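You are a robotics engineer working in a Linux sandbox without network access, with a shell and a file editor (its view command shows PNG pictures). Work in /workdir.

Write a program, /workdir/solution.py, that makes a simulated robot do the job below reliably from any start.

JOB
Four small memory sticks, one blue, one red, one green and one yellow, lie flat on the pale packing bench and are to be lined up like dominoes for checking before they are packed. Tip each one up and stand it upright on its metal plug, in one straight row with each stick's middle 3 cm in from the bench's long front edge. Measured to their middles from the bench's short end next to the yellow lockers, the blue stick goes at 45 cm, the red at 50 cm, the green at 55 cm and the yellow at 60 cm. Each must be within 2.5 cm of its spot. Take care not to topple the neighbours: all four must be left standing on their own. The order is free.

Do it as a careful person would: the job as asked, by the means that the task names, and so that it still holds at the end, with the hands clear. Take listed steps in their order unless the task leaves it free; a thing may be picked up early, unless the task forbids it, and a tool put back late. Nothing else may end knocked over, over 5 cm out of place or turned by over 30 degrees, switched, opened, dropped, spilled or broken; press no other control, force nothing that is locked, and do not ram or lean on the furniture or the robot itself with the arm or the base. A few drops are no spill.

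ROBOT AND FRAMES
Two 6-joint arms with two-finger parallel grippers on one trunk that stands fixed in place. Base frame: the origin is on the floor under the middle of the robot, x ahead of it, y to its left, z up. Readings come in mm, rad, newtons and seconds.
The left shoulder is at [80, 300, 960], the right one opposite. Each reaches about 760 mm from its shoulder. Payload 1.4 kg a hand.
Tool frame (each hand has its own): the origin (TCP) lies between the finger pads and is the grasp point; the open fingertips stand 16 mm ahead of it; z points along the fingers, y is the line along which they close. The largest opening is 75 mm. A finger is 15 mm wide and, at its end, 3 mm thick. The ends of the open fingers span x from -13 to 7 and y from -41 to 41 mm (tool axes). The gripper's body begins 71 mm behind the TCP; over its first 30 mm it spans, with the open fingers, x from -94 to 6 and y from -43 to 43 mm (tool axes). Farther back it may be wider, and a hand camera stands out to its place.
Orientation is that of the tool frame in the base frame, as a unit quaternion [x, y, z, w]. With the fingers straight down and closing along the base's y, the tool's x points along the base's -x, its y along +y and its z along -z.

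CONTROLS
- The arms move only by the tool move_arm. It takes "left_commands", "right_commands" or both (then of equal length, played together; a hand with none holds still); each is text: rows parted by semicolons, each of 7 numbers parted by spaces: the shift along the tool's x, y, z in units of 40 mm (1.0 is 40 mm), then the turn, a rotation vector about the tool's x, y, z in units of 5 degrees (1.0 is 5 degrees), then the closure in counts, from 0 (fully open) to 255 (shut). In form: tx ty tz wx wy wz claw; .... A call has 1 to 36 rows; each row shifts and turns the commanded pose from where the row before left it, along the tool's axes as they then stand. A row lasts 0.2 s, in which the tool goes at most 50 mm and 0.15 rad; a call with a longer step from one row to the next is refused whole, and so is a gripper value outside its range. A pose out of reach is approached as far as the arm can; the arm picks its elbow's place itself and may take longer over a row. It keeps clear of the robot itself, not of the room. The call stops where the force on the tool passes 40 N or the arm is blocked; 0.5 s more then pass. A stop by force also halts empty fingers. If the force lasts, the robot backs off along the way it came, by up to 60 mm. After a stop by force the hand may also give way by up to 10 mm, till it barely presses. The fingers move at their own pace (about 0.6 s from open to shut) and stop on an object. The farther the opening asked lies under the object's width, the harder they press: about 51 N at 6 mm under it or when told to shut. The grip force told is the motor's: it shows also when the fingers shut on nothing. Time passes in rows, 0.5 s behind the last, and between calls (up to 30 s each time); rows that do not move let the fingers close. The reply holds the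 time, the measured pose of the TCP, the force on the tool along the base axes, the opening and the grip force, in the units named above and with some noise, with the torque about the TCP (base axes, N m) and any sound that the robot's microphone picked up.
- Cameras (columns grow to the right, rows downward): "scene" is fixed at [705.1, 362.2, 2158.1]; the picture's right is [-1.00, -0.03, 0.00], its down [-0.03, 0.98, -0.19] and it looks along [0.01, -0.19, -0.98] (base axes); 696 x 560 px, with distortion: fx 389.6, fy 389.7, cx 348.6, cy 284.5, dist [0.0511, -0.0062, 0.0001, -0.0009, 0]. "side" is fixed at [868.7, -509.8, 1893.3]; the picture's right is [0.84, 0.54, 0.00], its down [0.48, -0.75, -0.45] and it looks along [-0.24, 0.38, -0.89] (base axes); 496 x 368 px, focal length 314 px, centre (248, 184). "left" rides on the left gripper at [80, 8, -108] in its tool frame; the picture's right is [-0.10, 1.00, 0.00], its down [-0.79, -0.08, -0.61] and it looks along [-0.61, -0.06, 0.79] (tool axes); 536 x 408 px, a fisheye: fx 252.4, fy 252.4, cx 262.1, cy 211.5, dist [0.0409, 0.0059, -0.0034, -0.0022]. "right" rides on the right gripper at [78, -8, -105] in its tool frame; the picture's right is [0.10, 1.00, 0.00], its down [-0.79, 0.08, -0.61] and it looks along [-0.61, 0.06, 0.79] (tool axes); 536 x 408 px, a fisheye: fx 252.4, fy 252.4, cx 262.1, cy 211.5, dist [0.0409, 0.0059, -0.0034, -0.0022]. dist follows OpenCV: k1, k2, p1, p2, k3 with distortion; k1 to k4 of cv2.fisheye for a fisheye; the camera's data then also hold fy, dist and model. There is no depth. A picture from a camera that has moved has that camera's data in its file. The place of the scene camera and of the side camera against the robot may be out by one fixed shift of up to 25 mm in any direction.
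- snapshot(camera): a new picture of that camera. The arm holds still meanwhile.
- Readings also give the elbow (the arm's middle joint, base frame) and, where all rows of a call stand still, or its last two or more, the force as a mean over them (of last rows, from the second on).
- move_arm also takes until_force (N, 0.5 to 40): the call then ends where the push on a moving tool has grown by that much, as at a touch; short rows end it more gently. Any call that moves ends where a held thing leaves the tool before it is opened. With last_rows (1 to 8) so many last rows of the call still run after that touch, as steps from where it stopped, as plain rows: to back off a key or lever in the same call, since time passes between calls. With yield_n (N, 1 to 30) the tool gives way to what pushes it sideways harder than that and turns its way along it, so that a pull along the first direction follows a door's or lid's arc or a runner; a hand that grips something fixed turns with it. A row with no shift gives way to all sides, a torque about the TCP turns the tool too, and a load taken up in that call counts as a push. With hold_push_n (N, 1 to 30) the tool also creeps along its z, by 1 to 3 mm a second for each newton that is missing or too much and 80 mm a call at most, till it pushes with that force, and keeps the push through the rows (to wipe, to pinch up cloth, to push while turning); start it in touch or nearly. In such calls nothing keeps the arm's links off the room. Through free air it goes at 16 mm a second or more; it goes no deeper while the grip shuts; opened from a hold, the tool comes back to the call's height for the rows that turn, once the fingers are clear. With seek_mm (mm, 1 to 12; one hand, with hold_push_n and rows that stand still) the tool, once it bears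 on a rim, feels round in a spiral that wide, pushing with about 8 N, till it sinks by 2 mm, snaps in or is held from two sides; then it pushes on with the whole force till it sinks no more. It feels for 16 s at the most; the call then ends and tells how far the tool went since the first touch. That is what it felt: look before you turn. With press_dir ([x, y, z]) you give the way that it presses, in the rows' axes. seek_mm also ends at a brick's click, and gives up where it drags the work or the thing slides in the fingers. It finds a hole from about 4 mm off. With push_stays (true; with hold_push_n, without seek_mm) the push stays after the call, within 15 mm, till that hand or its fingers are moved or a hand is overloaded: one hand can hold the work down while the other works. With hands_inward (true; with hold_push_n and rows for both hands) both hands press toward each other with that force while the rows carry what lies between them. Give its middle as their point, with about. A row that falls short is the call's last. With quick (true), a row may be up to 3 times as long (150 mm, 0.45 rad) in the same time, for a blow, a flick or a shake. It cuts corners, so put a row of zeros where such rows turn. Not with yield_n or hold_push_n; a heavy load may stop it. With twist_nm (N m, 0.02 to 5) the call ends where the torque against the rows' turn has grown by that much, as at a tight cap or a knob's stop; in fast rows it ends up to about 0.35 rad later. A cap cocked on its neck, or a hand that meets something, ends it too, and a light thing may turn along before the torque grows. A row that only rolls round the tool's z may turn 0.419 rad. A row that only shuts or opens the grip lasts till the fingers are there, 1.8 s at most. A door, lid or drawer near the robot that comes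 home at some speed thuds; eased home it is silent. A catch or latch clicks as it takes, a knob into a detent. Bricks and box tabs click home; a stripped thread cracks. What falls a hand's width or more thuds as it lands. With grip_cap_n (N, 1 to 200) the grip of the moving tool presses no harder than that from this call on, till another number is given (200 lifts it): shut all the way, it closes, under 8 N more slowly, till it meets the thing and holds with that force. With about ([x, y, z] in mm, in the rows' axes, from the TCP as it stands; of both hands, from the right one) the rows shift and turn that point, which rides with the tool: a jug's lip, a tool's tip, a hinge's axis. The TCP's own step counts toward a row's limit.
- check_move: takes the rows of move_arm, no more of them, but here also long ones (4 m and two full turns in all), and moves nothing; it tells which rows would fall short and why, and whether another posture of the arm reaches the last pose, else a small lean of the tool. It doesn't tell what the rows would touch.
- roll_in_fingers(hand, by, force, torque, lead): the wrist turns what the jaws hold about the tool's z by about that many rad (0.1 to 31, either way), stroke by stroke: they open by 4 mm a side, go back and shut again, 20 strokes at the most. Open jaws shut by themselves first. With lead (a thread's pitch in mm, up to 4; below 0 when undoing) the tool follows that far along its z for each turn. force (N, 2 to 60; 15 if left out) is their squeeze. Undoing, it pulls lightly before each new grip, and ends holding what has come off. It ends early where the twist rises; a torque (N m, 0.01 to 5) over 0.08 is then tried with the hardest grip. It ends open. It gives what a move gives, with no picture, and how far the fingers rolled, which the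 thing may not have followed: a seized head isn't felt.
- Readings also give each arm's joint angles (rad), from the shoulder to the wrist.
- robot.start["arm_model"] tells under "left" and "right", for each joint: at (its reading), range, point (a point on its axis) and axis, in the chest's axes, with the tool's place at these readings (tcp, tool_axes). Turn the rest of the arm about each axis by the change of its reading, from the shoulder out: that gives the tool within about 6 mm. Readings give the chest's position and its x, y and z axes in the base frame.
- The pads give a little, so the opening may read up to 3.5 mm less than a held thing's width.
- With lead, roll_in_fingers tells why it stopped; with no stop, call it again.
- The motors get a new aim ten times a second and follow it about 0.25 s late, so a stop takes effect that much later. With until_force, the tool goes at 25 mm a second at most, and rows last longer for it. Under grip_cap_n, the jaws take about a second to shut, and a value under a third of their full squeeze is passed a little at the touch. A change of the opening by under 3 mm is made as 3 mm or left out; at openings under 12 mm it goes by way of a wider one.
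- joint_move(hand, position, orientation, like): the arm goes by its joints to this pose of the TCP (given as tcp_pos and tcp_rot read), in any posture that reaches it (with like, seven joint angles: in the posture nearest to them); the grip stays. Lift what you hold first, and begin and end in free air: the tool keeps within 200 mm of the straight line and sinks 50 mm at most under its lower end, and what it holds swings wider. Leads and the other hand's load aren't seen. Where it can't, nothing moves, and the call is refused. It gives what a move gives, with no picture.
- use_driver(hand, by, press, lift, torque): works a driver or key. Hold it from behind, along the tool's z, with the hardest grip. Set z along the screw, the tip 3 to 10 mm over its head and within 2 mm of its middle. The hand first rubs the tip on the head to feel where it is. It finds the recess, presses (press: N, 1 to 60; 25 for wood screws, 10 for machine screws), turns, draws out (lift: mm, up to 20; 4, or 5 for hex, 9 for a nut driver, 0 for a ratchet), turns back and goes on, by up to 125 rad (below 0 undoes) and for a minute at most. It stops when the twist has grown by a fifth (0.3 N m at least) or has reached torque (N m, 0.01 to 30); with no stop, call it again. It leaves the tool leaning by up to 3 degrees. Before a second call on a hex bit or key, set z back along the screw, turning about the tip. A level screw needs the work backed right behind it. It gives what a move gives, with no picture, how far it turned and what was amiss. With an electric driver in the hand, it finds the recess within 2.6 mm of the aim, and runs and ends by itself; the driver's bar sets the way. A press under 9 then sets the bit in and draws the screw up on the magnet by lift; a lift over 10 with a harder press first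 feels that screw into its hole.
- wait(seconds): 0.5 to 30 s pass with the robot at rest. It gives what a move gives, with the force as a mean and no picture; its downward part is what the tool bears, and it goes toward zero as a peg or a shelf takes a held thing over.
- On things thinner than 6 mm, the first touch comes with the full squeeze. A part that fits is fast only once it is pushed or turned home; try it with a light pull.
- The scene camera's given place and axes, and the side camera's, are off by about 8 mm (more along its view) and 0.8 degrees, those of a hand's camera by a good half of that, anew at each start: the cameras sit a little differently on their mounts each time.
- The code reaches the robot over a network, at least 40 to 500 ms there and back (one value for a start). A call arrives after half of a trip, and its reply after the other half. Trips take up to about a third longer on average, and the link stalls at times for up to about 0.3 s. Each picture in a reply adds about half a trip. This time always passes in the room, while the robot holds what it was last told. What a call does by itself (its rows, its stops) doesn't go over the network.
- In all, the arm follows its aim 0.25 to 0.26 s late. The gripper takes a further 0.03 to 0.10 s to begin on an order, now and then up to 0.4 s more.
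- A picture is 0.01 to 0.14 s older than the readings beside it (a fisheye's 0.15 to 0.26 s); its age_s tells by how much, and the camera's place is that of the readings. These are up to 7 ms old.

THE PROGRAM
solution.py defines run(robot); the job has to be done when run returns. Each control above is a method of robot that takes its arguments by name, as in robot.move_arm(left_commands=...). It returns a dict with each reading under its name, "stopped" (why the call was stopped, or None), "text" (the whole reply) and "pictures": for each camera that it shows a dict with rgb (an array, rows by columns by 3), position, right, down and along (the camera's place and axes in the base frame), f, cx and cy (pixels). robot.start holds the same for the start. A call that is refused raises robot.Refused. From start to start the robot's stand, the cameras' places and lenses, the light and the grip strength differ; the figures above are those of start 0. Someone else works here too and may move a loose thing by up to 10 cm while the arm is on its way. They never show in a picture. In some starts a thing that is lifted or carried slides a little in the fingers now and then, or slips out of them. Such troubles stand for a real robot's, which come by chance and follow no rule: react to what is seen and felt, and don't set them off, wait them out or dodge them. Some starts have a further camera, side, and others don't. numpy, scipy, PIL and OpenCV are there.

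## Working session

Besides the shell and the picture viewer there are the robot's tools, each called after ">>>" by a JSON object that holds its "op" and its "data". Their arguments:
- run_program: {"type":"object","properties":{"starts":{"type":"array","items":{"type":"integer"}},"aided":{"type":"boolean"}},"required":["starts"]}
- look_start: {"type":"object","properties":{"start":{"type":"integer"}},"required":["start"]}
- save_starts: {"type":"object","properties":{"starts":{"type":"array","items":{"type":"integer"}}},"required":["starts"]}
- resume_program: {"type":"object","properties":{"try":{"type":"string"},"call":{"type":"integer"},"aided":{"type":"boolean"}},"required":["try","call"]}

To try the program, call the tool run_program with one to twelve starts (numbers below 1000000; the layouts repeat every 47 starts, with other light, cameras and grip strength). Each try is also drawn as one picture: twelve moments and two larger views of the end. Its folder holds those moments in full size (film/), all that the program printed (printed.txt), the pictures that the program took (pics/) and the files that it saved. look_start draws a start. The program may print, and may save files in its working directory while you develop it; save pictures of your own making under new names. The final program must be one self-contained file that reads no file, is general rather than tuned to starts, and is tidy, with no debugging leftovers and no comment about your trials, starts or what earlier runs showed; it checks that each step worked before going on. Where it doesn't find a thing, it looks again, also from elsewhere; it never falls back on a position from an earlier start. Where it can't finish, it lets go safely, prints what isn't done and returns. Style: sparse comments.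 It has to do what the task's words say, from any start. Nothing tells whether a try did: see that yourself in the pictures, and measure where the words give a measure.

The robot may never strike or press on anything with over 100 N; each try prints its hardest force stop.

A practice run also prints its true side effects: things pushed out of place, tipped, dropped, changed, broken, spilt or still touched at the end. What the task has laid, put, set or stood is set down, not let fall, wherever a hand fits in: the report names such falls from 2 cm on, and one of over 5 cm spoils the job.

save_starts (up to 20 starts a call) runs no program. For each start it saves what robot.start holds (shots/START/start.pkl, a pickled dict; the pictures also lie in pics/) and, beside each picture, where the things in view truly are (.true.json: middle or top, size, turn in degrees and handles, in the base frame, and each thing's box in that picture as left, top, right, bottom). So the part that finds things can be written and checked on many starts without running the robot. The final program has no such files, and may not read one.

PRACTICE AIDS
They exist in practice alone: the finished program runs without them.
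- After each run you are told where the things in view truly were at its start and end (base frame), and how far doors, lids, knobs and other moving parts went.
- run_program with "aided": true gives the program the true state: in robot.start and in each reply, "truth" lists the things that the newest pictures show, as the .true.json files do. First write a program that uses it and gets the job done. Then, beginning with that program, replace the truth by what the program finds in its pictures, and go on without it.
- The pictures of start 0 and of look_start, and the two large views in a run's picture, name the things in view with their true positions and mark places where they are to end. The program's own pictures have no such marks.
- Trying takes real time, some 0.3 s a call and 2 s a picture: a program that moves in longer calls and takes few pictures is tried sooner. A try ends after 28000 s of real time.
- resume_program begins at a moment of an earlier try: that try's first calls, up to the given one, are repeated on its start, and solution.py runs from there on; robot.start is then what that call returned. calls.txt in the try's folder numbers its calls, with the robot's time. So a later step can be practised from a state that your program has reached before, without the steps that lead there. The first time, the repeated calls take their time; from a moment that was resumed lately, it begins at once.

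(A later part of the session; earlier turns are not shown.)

View /workdir/m1.png

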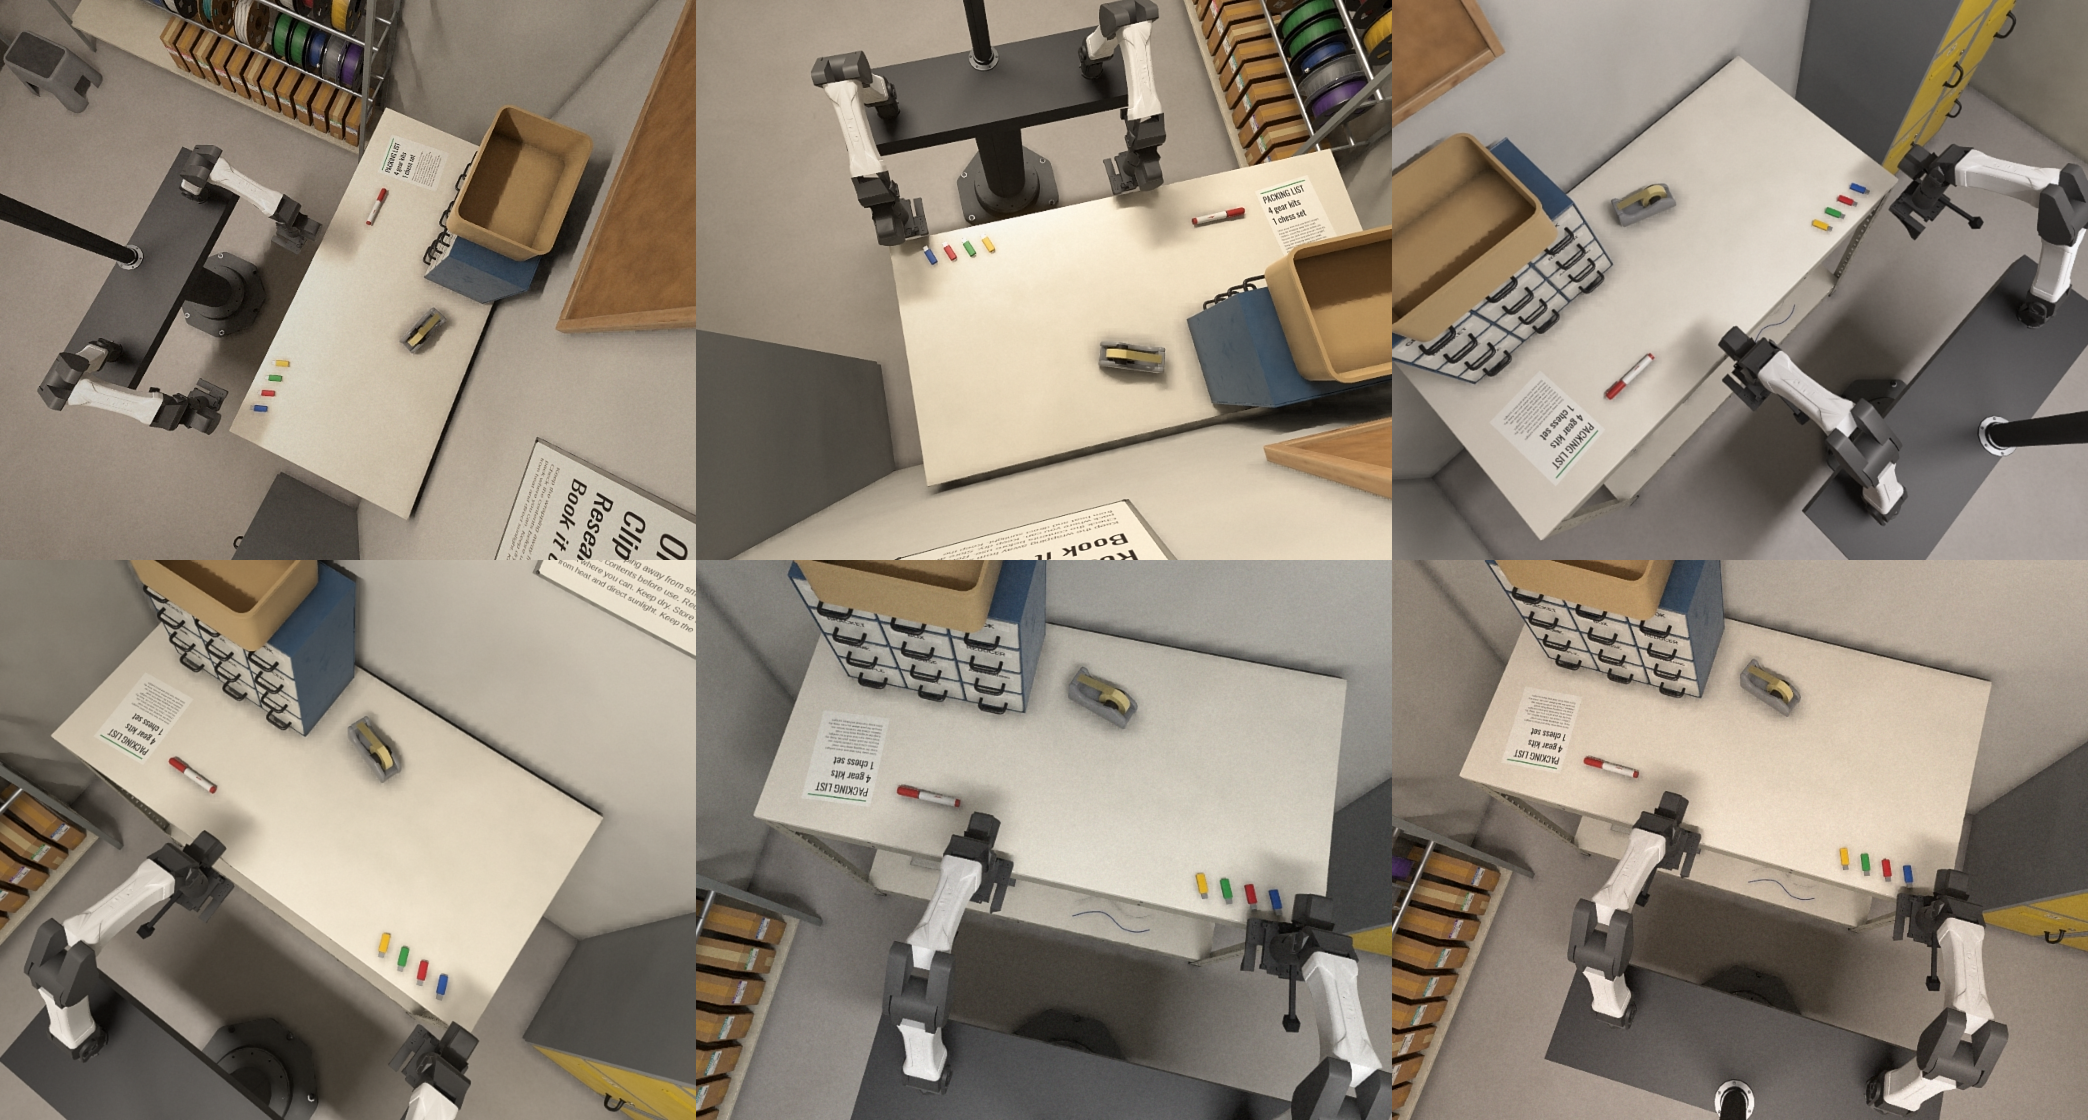

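View /workdir/m2.png

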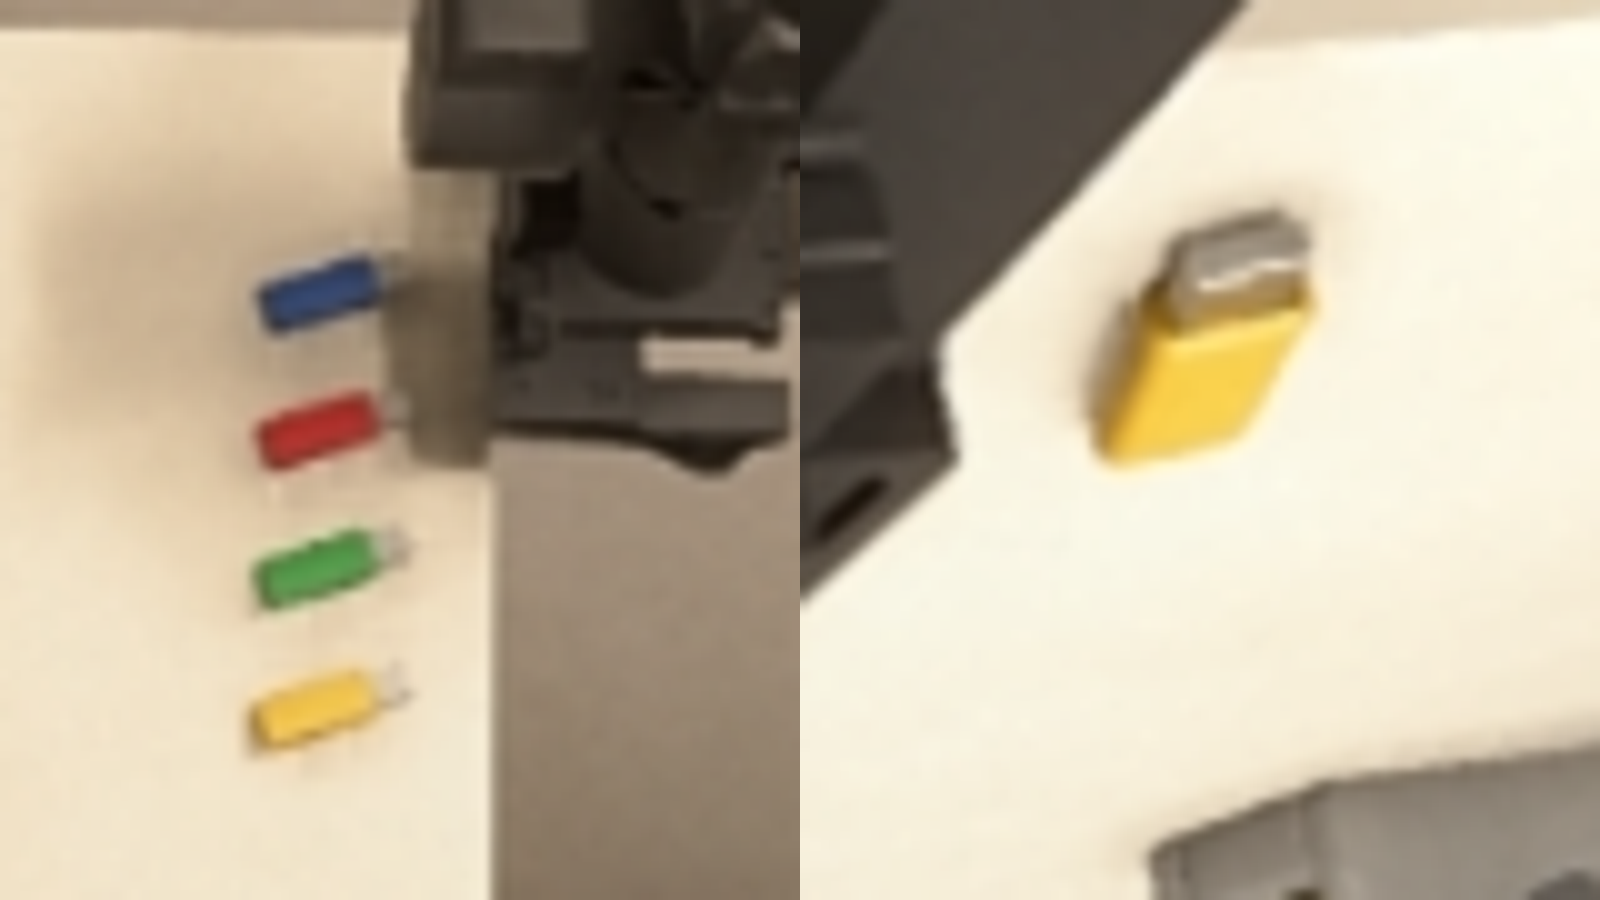

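```bash
mkdir -p /workdir/dev; cd /workdir/dev; cat > kin.py <<'E'
import numpy as np, cv2, time
from scipy.spatial.transform import Rotation as Rot
from scipy.optimize import least_squares

def unit(v):
    v = np.asarray(v, float)
    return v / np.linalg.norm(v)

def rot(v):
    return cv2.Rodrigues(np.asarray(v, float))[0]

def rotvec(R):
    return Rot.from_matrix(R).as_rotvec()

def tool_axes(az, pitch, flip=False):
    a, p = np.radians([az, pitch])
    z = np.array([np.cos(p) * np.cos(a), np.cos(p) * np.sin(a), -np.sin(p)])
    y = np.array([-np.sin(a), np.cos(a), 0.0]) * (-1 if flip else 1)
    return np.column_stack([np.cross(y, z), y, z])

J = [0, 1, 3, 4, 5, 6]
class Chain:
    def __init__(self, start, hand):
        m = start["arm_model"][hand]
        self.at = np.array(m["at"])[J]
        self.lim = np.array(m["range"])[J]
        self.pt = np.array(m["point"])[J] + np.array(start["chest position"])
        self.ax = np.array([unit(a) for a in np.array(m["axis"])[J]])
        self.tcp = np.array(m["tcp"]) + np.array(start["chest position"])
        self.R = Rot.from_matrix(np.array(m["tool_axes"]).T).as_matrix()
    def fk(self, q, full=False):
        R, t = np.eye(3), np.zeros(3)
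        pts, axs = [], []
        for a, p, d in zip(self.ax, self.pt, q - self.at):
            pts.append(R @ p + t); axs.append(R @ a)
            r = rot(a * d)
            t = t + R @ (p - r @ p)
            R = R @ r
        out = (R @ self.tcp + t, R @ self.R)
        return out + (np.array(pts), np.array(axs)) if full else out
    def ik(self, p, R, q0=None):
        q = self.at.copy() if q0 is None else np.array(q0, float)
        lo, hi = self.lim[:, 0].copy(), self.lim[:, 1]
        lo[2] = 0.3
        for _ in range(60):
            pp, RR, pts, axs = self.fk(q, True)
            e = np.r_[p - pp, 200 * rotvec(R @ RR.T)]
            if np.linalg.norm(e) < 0.05: break
            Jm = np.vstack([np.cross(axs, pp - pts).T, 200 * axs.T])
            d = np.linalg.solve(Jm.T @ Jm + 30 * np.eye(6), Jm.T @ e)
            q = np.clip(q + d * min(1, 0.4 / np.abs(d).max()), lo, hi)
        return q, np.linalg.norm(e)
E
cat > r1.py <<'E'
from kin import *
import pickle
s=pickle.load(open('../shots/0/start.pkl','rb'))
np.set_printoptions(precision=2,suppress=True,linewidth=150)
C={h:Chain(s,h) for h in ('left','right')}
print('pick right')
for p in [(534,-301),(534,-101),(584,-251),(584,-101),(680,-101)]:
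    for pitch in (50,60,70,80,90):
        q,e=C['right'].ik(np.r_[p,920.],tool_axes(20,pitch)); print(p,pitch,q,round(e,1))
print('place left')
for p in [(510,50),(510,250),(560,100),(560,250)]:
    for pitch in (30,45,60,70):
        q,e=C['left'].ik(np.r_[p,950.],tool_axes(0,pitch)); print(p,pitch,q,round(e,1))
print('place right')
for p in [(510,50),(510,250),(560,250)]:
  for az in (20,45):
    for pitch in (-15,0,15,30):
        q,e=C['right'].ik(np.r_[p,950.],tool_axes(az,pitch)); print(p,az,pitch,q,round(e,1))
E
python3 r1.py
```

```text
pick right
(534, -301) 50 [-0.06  0.38  1.71  0.39  1.31 -0.32] 0.0
(534, -301) 60 [-0.04  0.51  1.46  0.68  1.38 -0.34] 0.0
(534, -301) 70 [-0.01  0.67  1.17  0.98  1.45 -0.34] 0.0
(534, -301) 80 [ 0.01  0.9   0.76  1.32  1.51 -0.34] 0.0
(534, -301) 90 [ 0.03  1.25  0.3   1.54  1.57 -0.32] 120.4
(534, -101) 50 [0.41 0.51 1.54 0.4  1.61 0.04] 0.0
(534, -101) 60 [0.4  0.65 1.23 0.73 1.6  0.05] 0.0
(534, -101) 70 [0.4  0.88 0.81 1.11 1.59 0.05] 0.0
(534, -101) 80 [0.4  1.28 0.3  1.54 1.58 0.05] 145.6
(534, -101) 90 [0.39 1.6  0.3  1.54 1.57 0.04] 188.9
(584, -251) 50 [ 0.05  0.57  1.44  0.46  1.38 -0.23] 0.0
(584, -251) 60 [ 0.07  0.72  1.12  0.8   1.43 -0.24] 0.0
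(584, -251) 70 [ 0.09  0.99  0.6   1.22  1.48 -0.25] 0.0
(584, -251) 80 [ 0.1   1.47  0.3   1.54  1.53 -0.25] 121.6
(584, -251) 90 [ 0.11  1.64  0.3   1.54  1.57 -0.24] 212.5
(584, -101) 50 [0.37 0.7  1.24 0.51 1.58 0.01] 0.0
(584, -101) 60 [0.36 0.9  0.8  0.91 1.58 0.01] 0.0
(584, -101) 70 [0.36 1.35 0.3  1.54 1.58 0.01] 201.1
(584, -101) 80 [0.36 1.63 0.3  1.54 1.57 0.01] 236.0
(584, -101) 90 [0.36 1.67 0.3  1.54 1.57 0.01] 335.7
(680, -101) 50 [ 0.31  1.36  0.3   1.29  1.54 -0.03] 259.7
(680, -101) 60 [ 0.31  1.61  0.3   1.54  1.55 -0.04] 377.7
(680, -101) 70 [ 0.31  1.71  0.3   1.54  1.56 -0.04] 423.6
(680, -101) 80 [ 0.31  1.88  0.3   1.54  1.56 -0.04] 427.1
(680, -101) 90 [ 0.31  1.96  0.3   1.54  1.57 -0.04] 459.2
place left
(510, 50) 30 [0.65 0.38 1.8  0.02 2.12 0.36] 0.0
(510, 50) 45 [0.6  0.49 1.47 0.49 1.98 0.45] 0.0
(510, 50) 60 [0.55 0.71 1.01 0.96 1.84 0.49] 0.0
(510, 50) 70 [0.52 1.01 0.42 1.4  1.74 0.5 ] 0.0
(510, 250) 30 [ 0.15  0.09  2.19 -0.18  1.7   0.08] 0.0
(510, 250) 45 [0.14 0.2  1.89 0.28 1.67 0.1 ] 0.0
(510, 250) 60 [0.12 0.39 1.52 0.71 1.63 0.11] 0.0
(510, 250) 70 [0.11 0.56 1.22 1.01 1.61 0.11] 0.0
(560, 100) 30 [ 0.49  0.43  1.74 -0.02  1.99  0.26] 0.0
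(560, 100) 45 [0.45 0.56 1.38 0.48 1.88 0.33] 0.0
(560, 100) 60 [0.41 0.82 0.82 1.01 1.77 0.36] 0.0
(560, 100) 70 [0.39 1.22 0.3  1.54 1.7  0.37] 157.5
(560, 250) 30 [ 0.13  0.26  1.98 -0.15  1.68  0.07] 0.0
(560, 250) 45 [0.12 0.38 1.65 0.33 1.66 0.09] 0.0
(560, 250) 60 [0.11 0.6  1.21 0.82 1.63 0.09] 0.0
(560, 250) 70 [0.1  0.83 0.77 1.2  1.61 0.1 ] 0.0
place right
(510, 50) 20 -15 [ 0.79  0.8   2.04 -1.54  2.   -0.12] 6.6
(510, 50) 20 0 [ 0.78  0.6   2.03 -1.06  2.01 -0.  ] 0.0
(510, 50) 20 15 [ 0.77  0.5   1.88 -0.52  1.97  0.11] 0.0
(510, 50) 20 30 [0.74 0.53 1.6  0.01 1.91 0.21] 0.0
(510, 50) 45 -15 [ 0.61  0.77  2.09 -1.54  1.4   0.05] 7.7
(510, 50) 45 0 [ 0.61  0.57  2.08 -1.08  1.4  -0.  ] 0.0
(510, 50) 45 15 [ 0.62  0.48  1.92 -0.56  1.41 -0.04] 0.0
(510, 50) 45 30 [ 0.63  0.5   1.64 -0.05  1.43 -0.08] 0.0
(510, 250) 20 -15 [ 1.04  1.28  0.99 -1.03  2.23 -0.21] 0.0
(510, 250) 20 0 [ 1.03  1.14  0.98 -0.55  2.26 -0.  ] 0.0
(510, 250) 20 15 [1.02 1.19 0.62 0.09 2.21 0.2 ] 0.0
(510, 250) 20 30 [0.99 1.4  0.3  0.96 2.11 0.35] 265.0
(510, 250) 45 -15 [ 0.92  1.13  1.27 -1.1   1.7  -0.03] 0.0
(510, 250) 45 0 [ 0.92  1.01  1.24 -0.68  1.7  -0.  ] 0.0
(510, 250) 45 15 [ 0.91  1.01  0.99 -0.16  1.69  0.03] 0.0
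(510, 250) 45 30 [0.91 1.27 0.3  0.56 1.67 0.06] 30.9
(560, 250) 20 -15 [ 0.97  1.45  0.62 -0.82  2.17 -0.18] 0.0
(560, 250) 20 0 [ 0.96  1.33  0.6  -0.35  2.18 -0.  ] 0.0
(560, 250) 20 15 [0.95 1.36 0.3  0.25 2.15 0.17] 89.7
(560, 250) 20 30 [0.92 1.62 0.3  1.54 2.05 0.3 ] 469.3
(560, 250) 45 -15 [ 0.85  1.27  0.98 -0.95  1.63 -0.02] 0.0
(560, 250) 45 0 [ 0.85  1.16  0.95 -0.53  1.63 -0.  ] 0.0
(560, 250) 45 15 [0.85 1.25 0.51 0.07 1.63 0.02] 0.0
(560, 250) 45 30 [0.84 1.38 0.3  0.82 1.62 0.03] 78.5
```

```bash
cd /workdir/dev; cat > x_base.py <<'E'
import pickle
LOG=[]
def log(tag,r):
    LOG.append((tag,r))
def dump():
    pickle.dump(LOG,open('log.pkl','wb'))

class Arm:
    def __init__(self, robot, hand):
        self.robot, self.hand = robot, hand
        self.chain = Chain(robot.start, hand)
        self.read(robot.start)
        self.cp, self.cR = self.p.copy(), self.R.copy()
        self.claw = 0
    def read(self, r):
        h = self.hand
        self.p = np.array(r[h + "_tcp_pos"], float)
        self.R = Rot.from_quat(r[h + "_tcp_rot"]).as_matrix()
        self.q = np.array(r[h + "_joint angles"])[J]
        self.force = np.array(r[h + "_force"])
        self.width = r[h + "_gripper_width"]
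        self.last = r
    def rows(self, p, R, step=30, turn=0.11, hold=0):
        d, w = p - self.cp, rotvec(self.cR.T @ R)
        n = int(max(1, np.ceil(np.linalg.norm(d) / step), np.ceil(np.linalg.norm(w) / turn)))
        out = []
        for i in range(n):
            Ri = self.cR @ rot(w * i / n)
            out.append(np.r_[Ri.T @ d / n / 40, np.degrees(w) / n / 5])
        return out + [np.zeros(6)] * hold
    def go(self, p, R, claw=None, step=30, turn=0.11, hold=0, **kw):
        p = np.array(p, float)
        if claw is not None: self.claw = claw
        rows = self.rows(p, R, step, turn, hold)
        for i in range(0, len(rows), 36):
            txt = ";".join(" ".join("%.5f" % v for v in r) + " %d" % self.claw for r in rows[i:i + 36])
            r = self.robot.move_arm(**{self.hand + "_commands": txt}, **kw)
            self.read(r)
            if r["stopped"]: print("STOP", r["stopped"]); break
        self.cp, self.cR = p, R
        print(self.hand, 't', r['time_s'], 'cmd', p.round(1), 'err', (self.p - p).round(1), np.degrees(rotvec(self.R @ R.T)).round(1), 'F', self.force, 'w', self.width)
        return r
E
cat > x1.py <<'E'
def run(robot):
    L,R=Arm(robot,'left'),Arm(robot,'right')
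    log('start',robot.start)
    r=R.go(R.p+[0,0,130],R.R); print(r['text']); print(r.keys(), list(r['pictures']))
    L.go(L.p+[0,0,130],L.R)
    T={t['name']:t for t in robot.start['truth']} if isinstance(robot.start['truth'],list) else robot.start['truth']
    print(T)
    def snap(tag,cams):
        for c in cams:
            r=robot.snapshot(camera=c); log(tag+':'+c,r)
    for p,az,pitch in [((500,-200,1020),10,60),((520,-200,980),20,60),((530,-201,945),20,60),((530,-201,945),20,45),((480,-200,990),20,45),((480,-100,990),0,45),((480,-300,990),20,60),((530,-100,990),30,60)]:
        R.go(p,tool_axes(az,pitch)); snap('r',['right'])
    snap('s',['scene','side'])
    R.go((450,-300,1020),tool_axes(0,60))
    for p,az,pitch in [((480,200,1000),0,45),((510,100,950),0,45),((510,100,950),0,30),((510,50,950),-30,45),((500,-50,980),-40,45),((500,-50,980),-60,45)]:
        L.go(p,tool_axes(az,pitch)); snap('l',['left'])
    snap('s',['scene','side'])
    dump()
E
cat kin.py x_base.py x1.py > ../solution.py
```

```text
(no output)
```

>>> {"op": "run_program", "data": {"starts": [0], "aided": true}}

```text
start 0: the program ran to its end; ended at 28 s after 35 calls; force stops 0; side effects: none; picture: runs/004_start0/film.png
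truly, at the start (base frame, mm): yellow memory stick middle [534.0, -151.0, 914.0], turned 110.0 degrees; packing bench top top [780.0, 200.0, 910.0], turned 90.0 degrees; green memory stick middle [534.0, -201.0, 914.0], turned 110.0 degrees; red memory stick middle [534.0, -251.0, 914.0], turned 110.0 degrees; blue memory stick middle [534.0, -301.0, 914.0], turned 110.0 degrees; marker pen middle [600.0, 450.0, 919.0], turned 90.0 degrees; packing list middle [650.0, 650.0, 910.0], its own corners [[761.0, 585.0, 910.0], [748.0, 733.0, 910.0], [539.0, 715.0, 911.0], [552.0, 567.0, 911.0]], 100% lying open
truly, at the end (base frame, mm): yellow memory stick middle [534.0, -151.0, 914.0], turned 110.0 degrees; packing bench top top [780.0, 200.0, 910.0], turned 90.0 degrees; green memory stick middle [534.0, -201.0, 914.0], turned 110.0 degrees; red memory stick middle [534.0, -251.0, 914.0], turned 110.0 degrees; blue memory stick middle [534.0, -301.0, 914.0], turned 110.0 degrees; tape dispenser middle [900.0, 130.0, 946.0], turned -110.0 degrees
 910.0], 'size': [1140.0, 540.0], 'yaw': 90.0}, 'green memory stick': {'name': 'green memory stick', 'centre': [534.0, -201.0, 914.0], 'size': [18.0, 9.0, 52.0], 'yaw': 110.0, 'tilt': 90, 'foot_top_z': [910.0, 919.0]}, 'red memory stick': {'name': 'red memory stick', 'centre': [534.0, -251.0, 914.0], 'size': [18.0, 9.0, 52.0], 'yaw': 110.0, 'tilt': 90, 'foot_top_z': [910.0, 919.0]}, 'blue memory stick': {'name': 'blue memory stick', 'centre': [534.0, -301.0, 914.0], 'size': [18.0, 9.0, 52.0], 'yaw': 110.0, 'tilt': 90, 'foot_top_z': [910.0, 919.0]}, 'marker pen': {'name': 'marker pen', 'centre': [600.0, 450.0, 919.0], 'size': [135.0, 20.0, 18.0], 'yaw': 90.0, 'tilt': 0, 'foot_top_z': [910.0, 928.0]}, 'packing list':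 {'name': 'packing list', 'centre': [650.0, 650.0, 910.0], 'corners': [[539.0, 715.0, 911.0], [552.0, 567.0, 911.0], [761.0, 585.0, 910.0], [748.0, 733.0, 910.0]], 'top_z': 911.0, 'own_corners': [[761.0, 585.0, 910.0], [748.0, 733.0, 910.0], [539.0, 715.0, 911.0], [552.0, 567.0, 911.0]], 'lies_open': 1.0}}
right t 4.9 cmd [ 500. -200. 1020.] err [-0.7 -2.7 -9.3] [0.1 0.6 0. ] F [8.7 0.9 4.4] w 75.1
right t 6.0 cmd [ 520. -200.  980.] err [-1.1  0.5  0.5] [ 0.3 -0.7 -0.2] F [2.  1.  2.1] w 75.1
right t 7.1 cmd [ 530. -201.  945.] err [-1.2  0.5  0.9] [ 0.2 -0.6 -0.2] F [0.6 1.3 1. ] w 75.1
right t 8.4 cmd [ 530. -201.  945.] err [-0.6  0.6 -7.6] [-0.5  0.3  0.1] F [6.3 1.3 1.1] w 75.1
right t 9.7 cmd [ 480. -200.  990.] err [ 2.3 -0.7 -4.8] [ 0.1 -0.7  0.3] F [5.1 0.1 1.9] w 75.1
right t 11.2 cmd [ 480. -100.  990.] err [-1.1 -0.2 -4.7] [ 0.1 -0.6  0.3] F [-5.  -4.9 -3. ] w 75.1
right t 13.2 cmd [ 480. -300.  990.] err [-3.1 -0.9 -4.9] [-0.2 -0.4 -0.6] F [-3.7  1.2 -1.8] w 75.1
right t 15.3 cmd [ 530. -100.  990.] err [-4.  -1.1 -3.4] [ 0.1 -0.3  0.5] F [-11.3  -5.1  -4.9] w 75.1
right t 17.9 cmd [ 450. -300. 1020.] err [ 2.2  1.5 -6.8] [-0.1 -0.4  0.2] F [5.1 1.3 2.7] w 75.1
left t 20.0 cmd [ 480.  200. 1000.] err [ 0.5  1.6 -6.9] [ 0.1  0.4 -0.1] F [ 4.9 -1.1  1.7] w 75.1
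left t 21.5 cmd [510. 100. 950.] err [-5.2  2.2 -3.6] [ 0.1  0.3 -0.2] F [-5.1  3.6 -1. ] w 75.1
left t 22.8 cmd [510. 100. 950.] err [ 0.6  0.2 -8.1] [0.  0.5 0. ] F [ 3.8 -2.7  0.6] w 75.1
left t 24.7 cmd [510.  50. 950.] err [-1.4  0.7 -1.7] [-0.5 -0.7  0.1] F [-6.9  4.2 -2.9] w 75.1
left t 26.2 cmd [500. -50. 980.] err [ 1.4  3.4 -0.2] [-0.1 -0.6  0.7] F [-7.   5.7 -2.6] w 75.1
left t 27.7 cmd [500. -50. 980.] err [-2.2  0.1  0.4] [-0.1 -1.   0.3] F [-6.9  5.  -1.8] w 75.1
```

```bash
cd /workdir; ls runs/004_start0 runs/004_start0/pics | head -70; head -c 1500 runs/004_start0/printed.txt; cat runs/004_start0/calls.txt | cut -c1-150 | head -8; cat > dev/mont.py <<'E'
import sys,cv2,numpy as np
def mont(ims,cols,out,scale=1):
    h=max(i.shape[0] for i in ims); w=max(i.shape[1] for i in ims)
    rows=(len(ims)+cols-1)//cols
    o=np.zeros((rows*h,cols*w,3),np.uint8)
    for k,i in enumerate(ims): o[(k//cols)*h:(k//cols)*h+i.shape[0],(k%cols)*w:(k%cols)*w+i.shape[1]]=i
    if scale!=1: o=cv2.resize(o,None,fx=scale,fy=scale,interpolation=cv2.INTER_AREA if scale<1 else cv2.INTER_CUBIC)
    cv2.imwrite(out,o[...,::-1])
if __name__=='__main__':
    mont([cv2.imread(f)[...,::-1] for f in sys.argv[4:]],int(sys.argv[2]),sys.argv[1],float(sys.argv[3]))
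E
python3 dev/mont.py m1.png 3 1 $(ls runs/004_start0/pics/*right.png | tail -8 | head -6); python3 dev/mont.py m2.png 3 1 $(ls runs/004_start0/pics/*left.png | tail -6)
```

```text
runs/004_start0:
calls.txt
film
film.png
log.pkl
pics
printed.txt
solution.py

runs/004_start0/pics:
000_left.json
000_left.png
000_right.json
000_right.png
000_scene.json
000_scene.png
000_side.json
000_side.png
004_right.json
004_right.png
007_right.json
007_right.png
009_right.json
009_right.png
011_right.json
011_right.png
013_right.json
013_right.png
016_right.json
016_right.png
018_right.json
018_right.png
020_right.json
020_right.png
021_scene.json
021_scene.png
022_side.json
022_side.png
025_left.json
025_left.png
028_left.json
028_left.png
030_left.json
030_left.png
032_left.json
032_left.png
034_left.json
034_left.png
037_left.json
037_left.png
038_scene.json
038_scene.png
039_side.json
039_side.png
right t 1.6 cmd [ 396.6 -299.6 1014.3] err [-1.3  0.7 -6.8] [-0.   0.1  0.1] F [-4.  -0.6 -2.5] w 75.1
time_s: 1.6
left_tcp_pos: [397.7, 301.4, 885.5]
left_tcp_rot: [-0.001, 1.0, -0.004, 0.002]
left_force: [0.4, 0.2, 0.3]
left_wrist_torque: [-0.02, -0.02, 0.0]
left_gripper_width: 75.1
left_grip_force: 0.0
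left_joint angles: [-0.007, 0.466, 0.0, 1.627, 1.045, 1.564, -0.005]
left_elbow: [199.0, 300.8, 1196.0]
right_tcp_pos: [395.3, -298.9, 1007.5]
right_tcp_rot: [-0.005, 1.0, -0.003, -0.002]
right_force: [-4.0, -0.6, -2.5]
right_wrist_torque: [-0.03, -0.08, -0.01]
right_gripper_width: 75.1
right_grip_force: 0.2
right_joint angles: [0.005, 0.442, 0.0, 1.173, 1.531, 1.576, -0.003]
right_elbow: [192.9, -299.1, 1199.0]
right hand out of reach, approached as far as the arm can: row 5 (row 5: joint 4 at its end (1 is at the shoulder); short by 6.0 mm and 0.0 rad)
right joints allow a turn about the tool's z of: [2.094, -2.094]
chest position: [0.1, 0.0, 960.0]
chest axes: [[1.0, 0.0, 0.0], [0.0, 1.0, 0.0], [0.0, 0.0, 1.0]]
dict_keys(['stopped', 'text', 'time_s', 'left_tcp_pos', 'left_tcp_rot', 'left_force', 'left_wrist_torque', 'left_gripper_width', 'left_grip_force', 'left_joint angles', 'left_elbow', 'right_tcp_pos', 'right_tcp_rot', 'right_force', 'right_wrist_torque', 'right_gripper_width', 'right_grip_force', 'right_joint angles', 'right_elbow', 'right hand out of reach, approached as far as the arm can', "right joints allow a turn about the tool's z of", 'chest position', 'ches1 1.6 s move_arm
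2 3.1 s move_arm
3 4.9 s move_arm
4 5.0 s snapshot
5 6.0 s move_arm
6 6.1 s snapshot
7 7.1 s move_arm
8 7.2 s snapshot
```

View /workdir/m1.png

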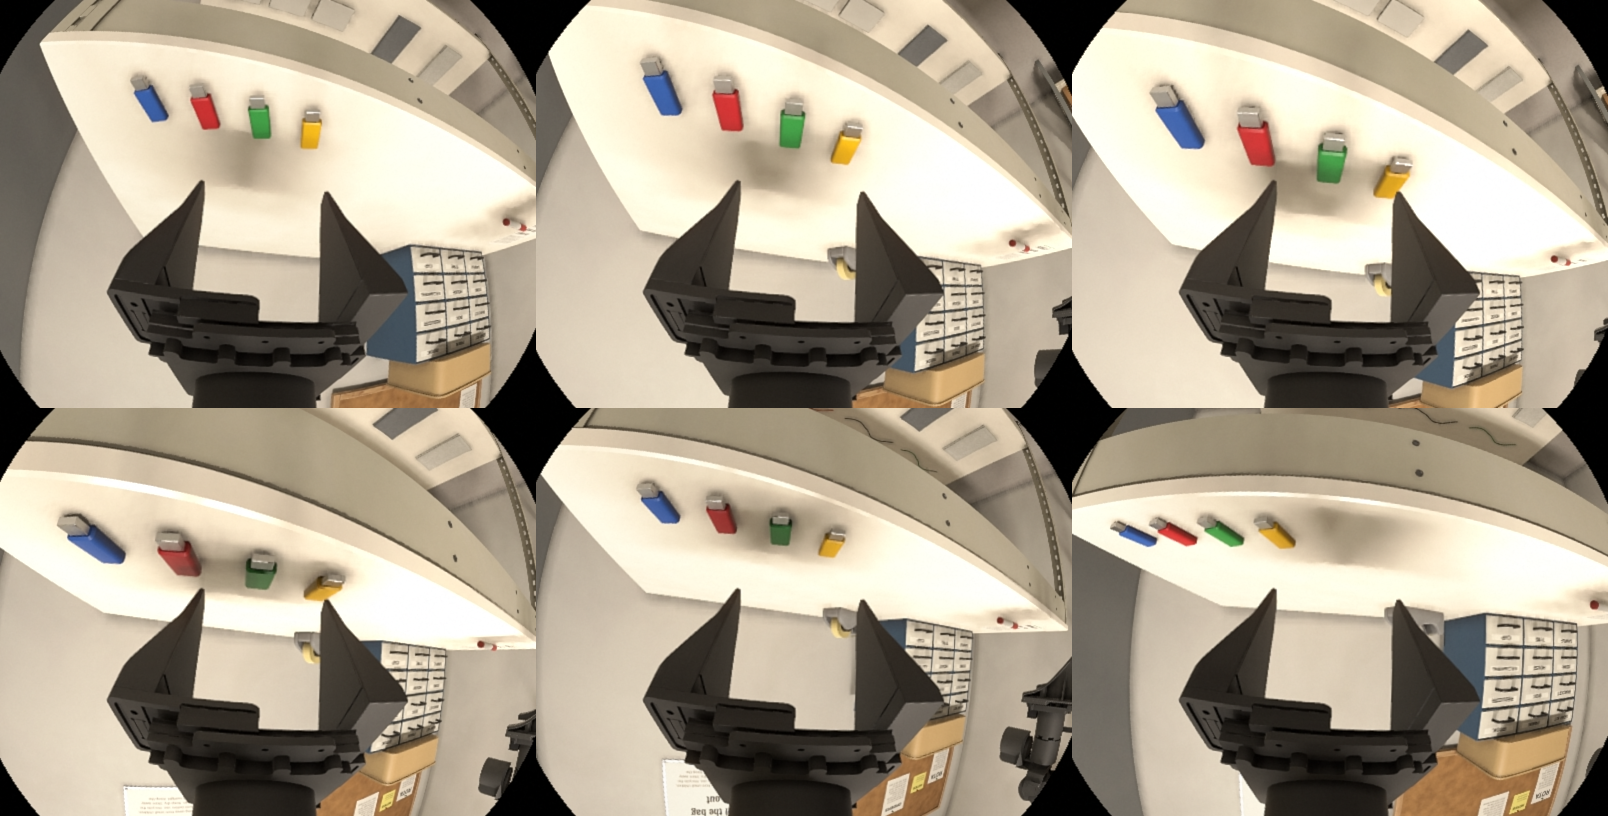

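View /workdir/m2.png

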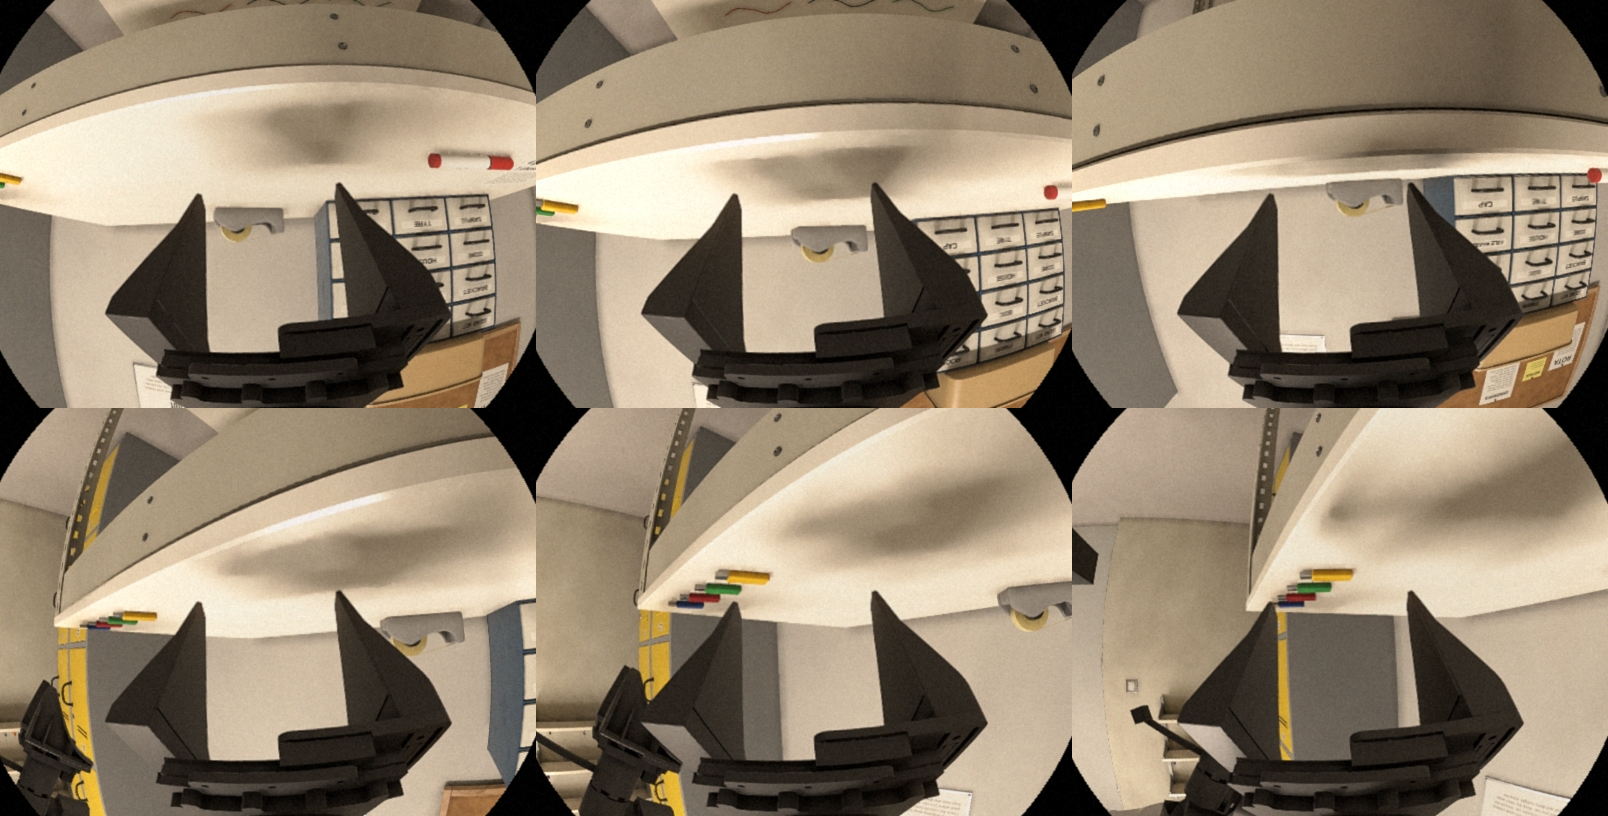

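```bash
cd /workdir; python3 -c "
import cv2,numpy as np
P='runs/004_start0/pics/'
def c(f,x,y,w=90,h=90,s=6): return cv2.resize(cv2.imread(P+f)[y:y+h,x:x+w],None,fx=s,fy=s,interpolation=cv2.INTER_CUBIC)
a=[c('007_right.png',150,60),c('009_right.png',215,110),c('011_right.png',215,120),c('011_right.png',140,105),c('034_left.png',150,140),c('037_left.png',200,140)]
cv2.imwrite('m1.png',np.vstack([np.hstack(a[:3]),np.hstack(a[3:])]))
import pickle
L=pickle.load(open('runs/004_start0/log.pkl','rb'))
print(L[3][1]['truth'][:2]); print(L[3][1].keys())
"
```

```text
[{'name': 'yellow memory stick', 'centre': [534.0, -151.0, 914.0], 'size': [18.0, 9.0, 52.0], 'yaw': 110.0, 'tilt': 90, 'foot_top_z': [910.0, 919.0]}, {'name': 'packing bench top', 'top': [780.0, 200.0, 910.0], 'size': [1140.0, 540.0], 'yaw': 90.0}]
dict_keys(['stopped', 'text', 'taken', 'truth', 'pictures'])
```

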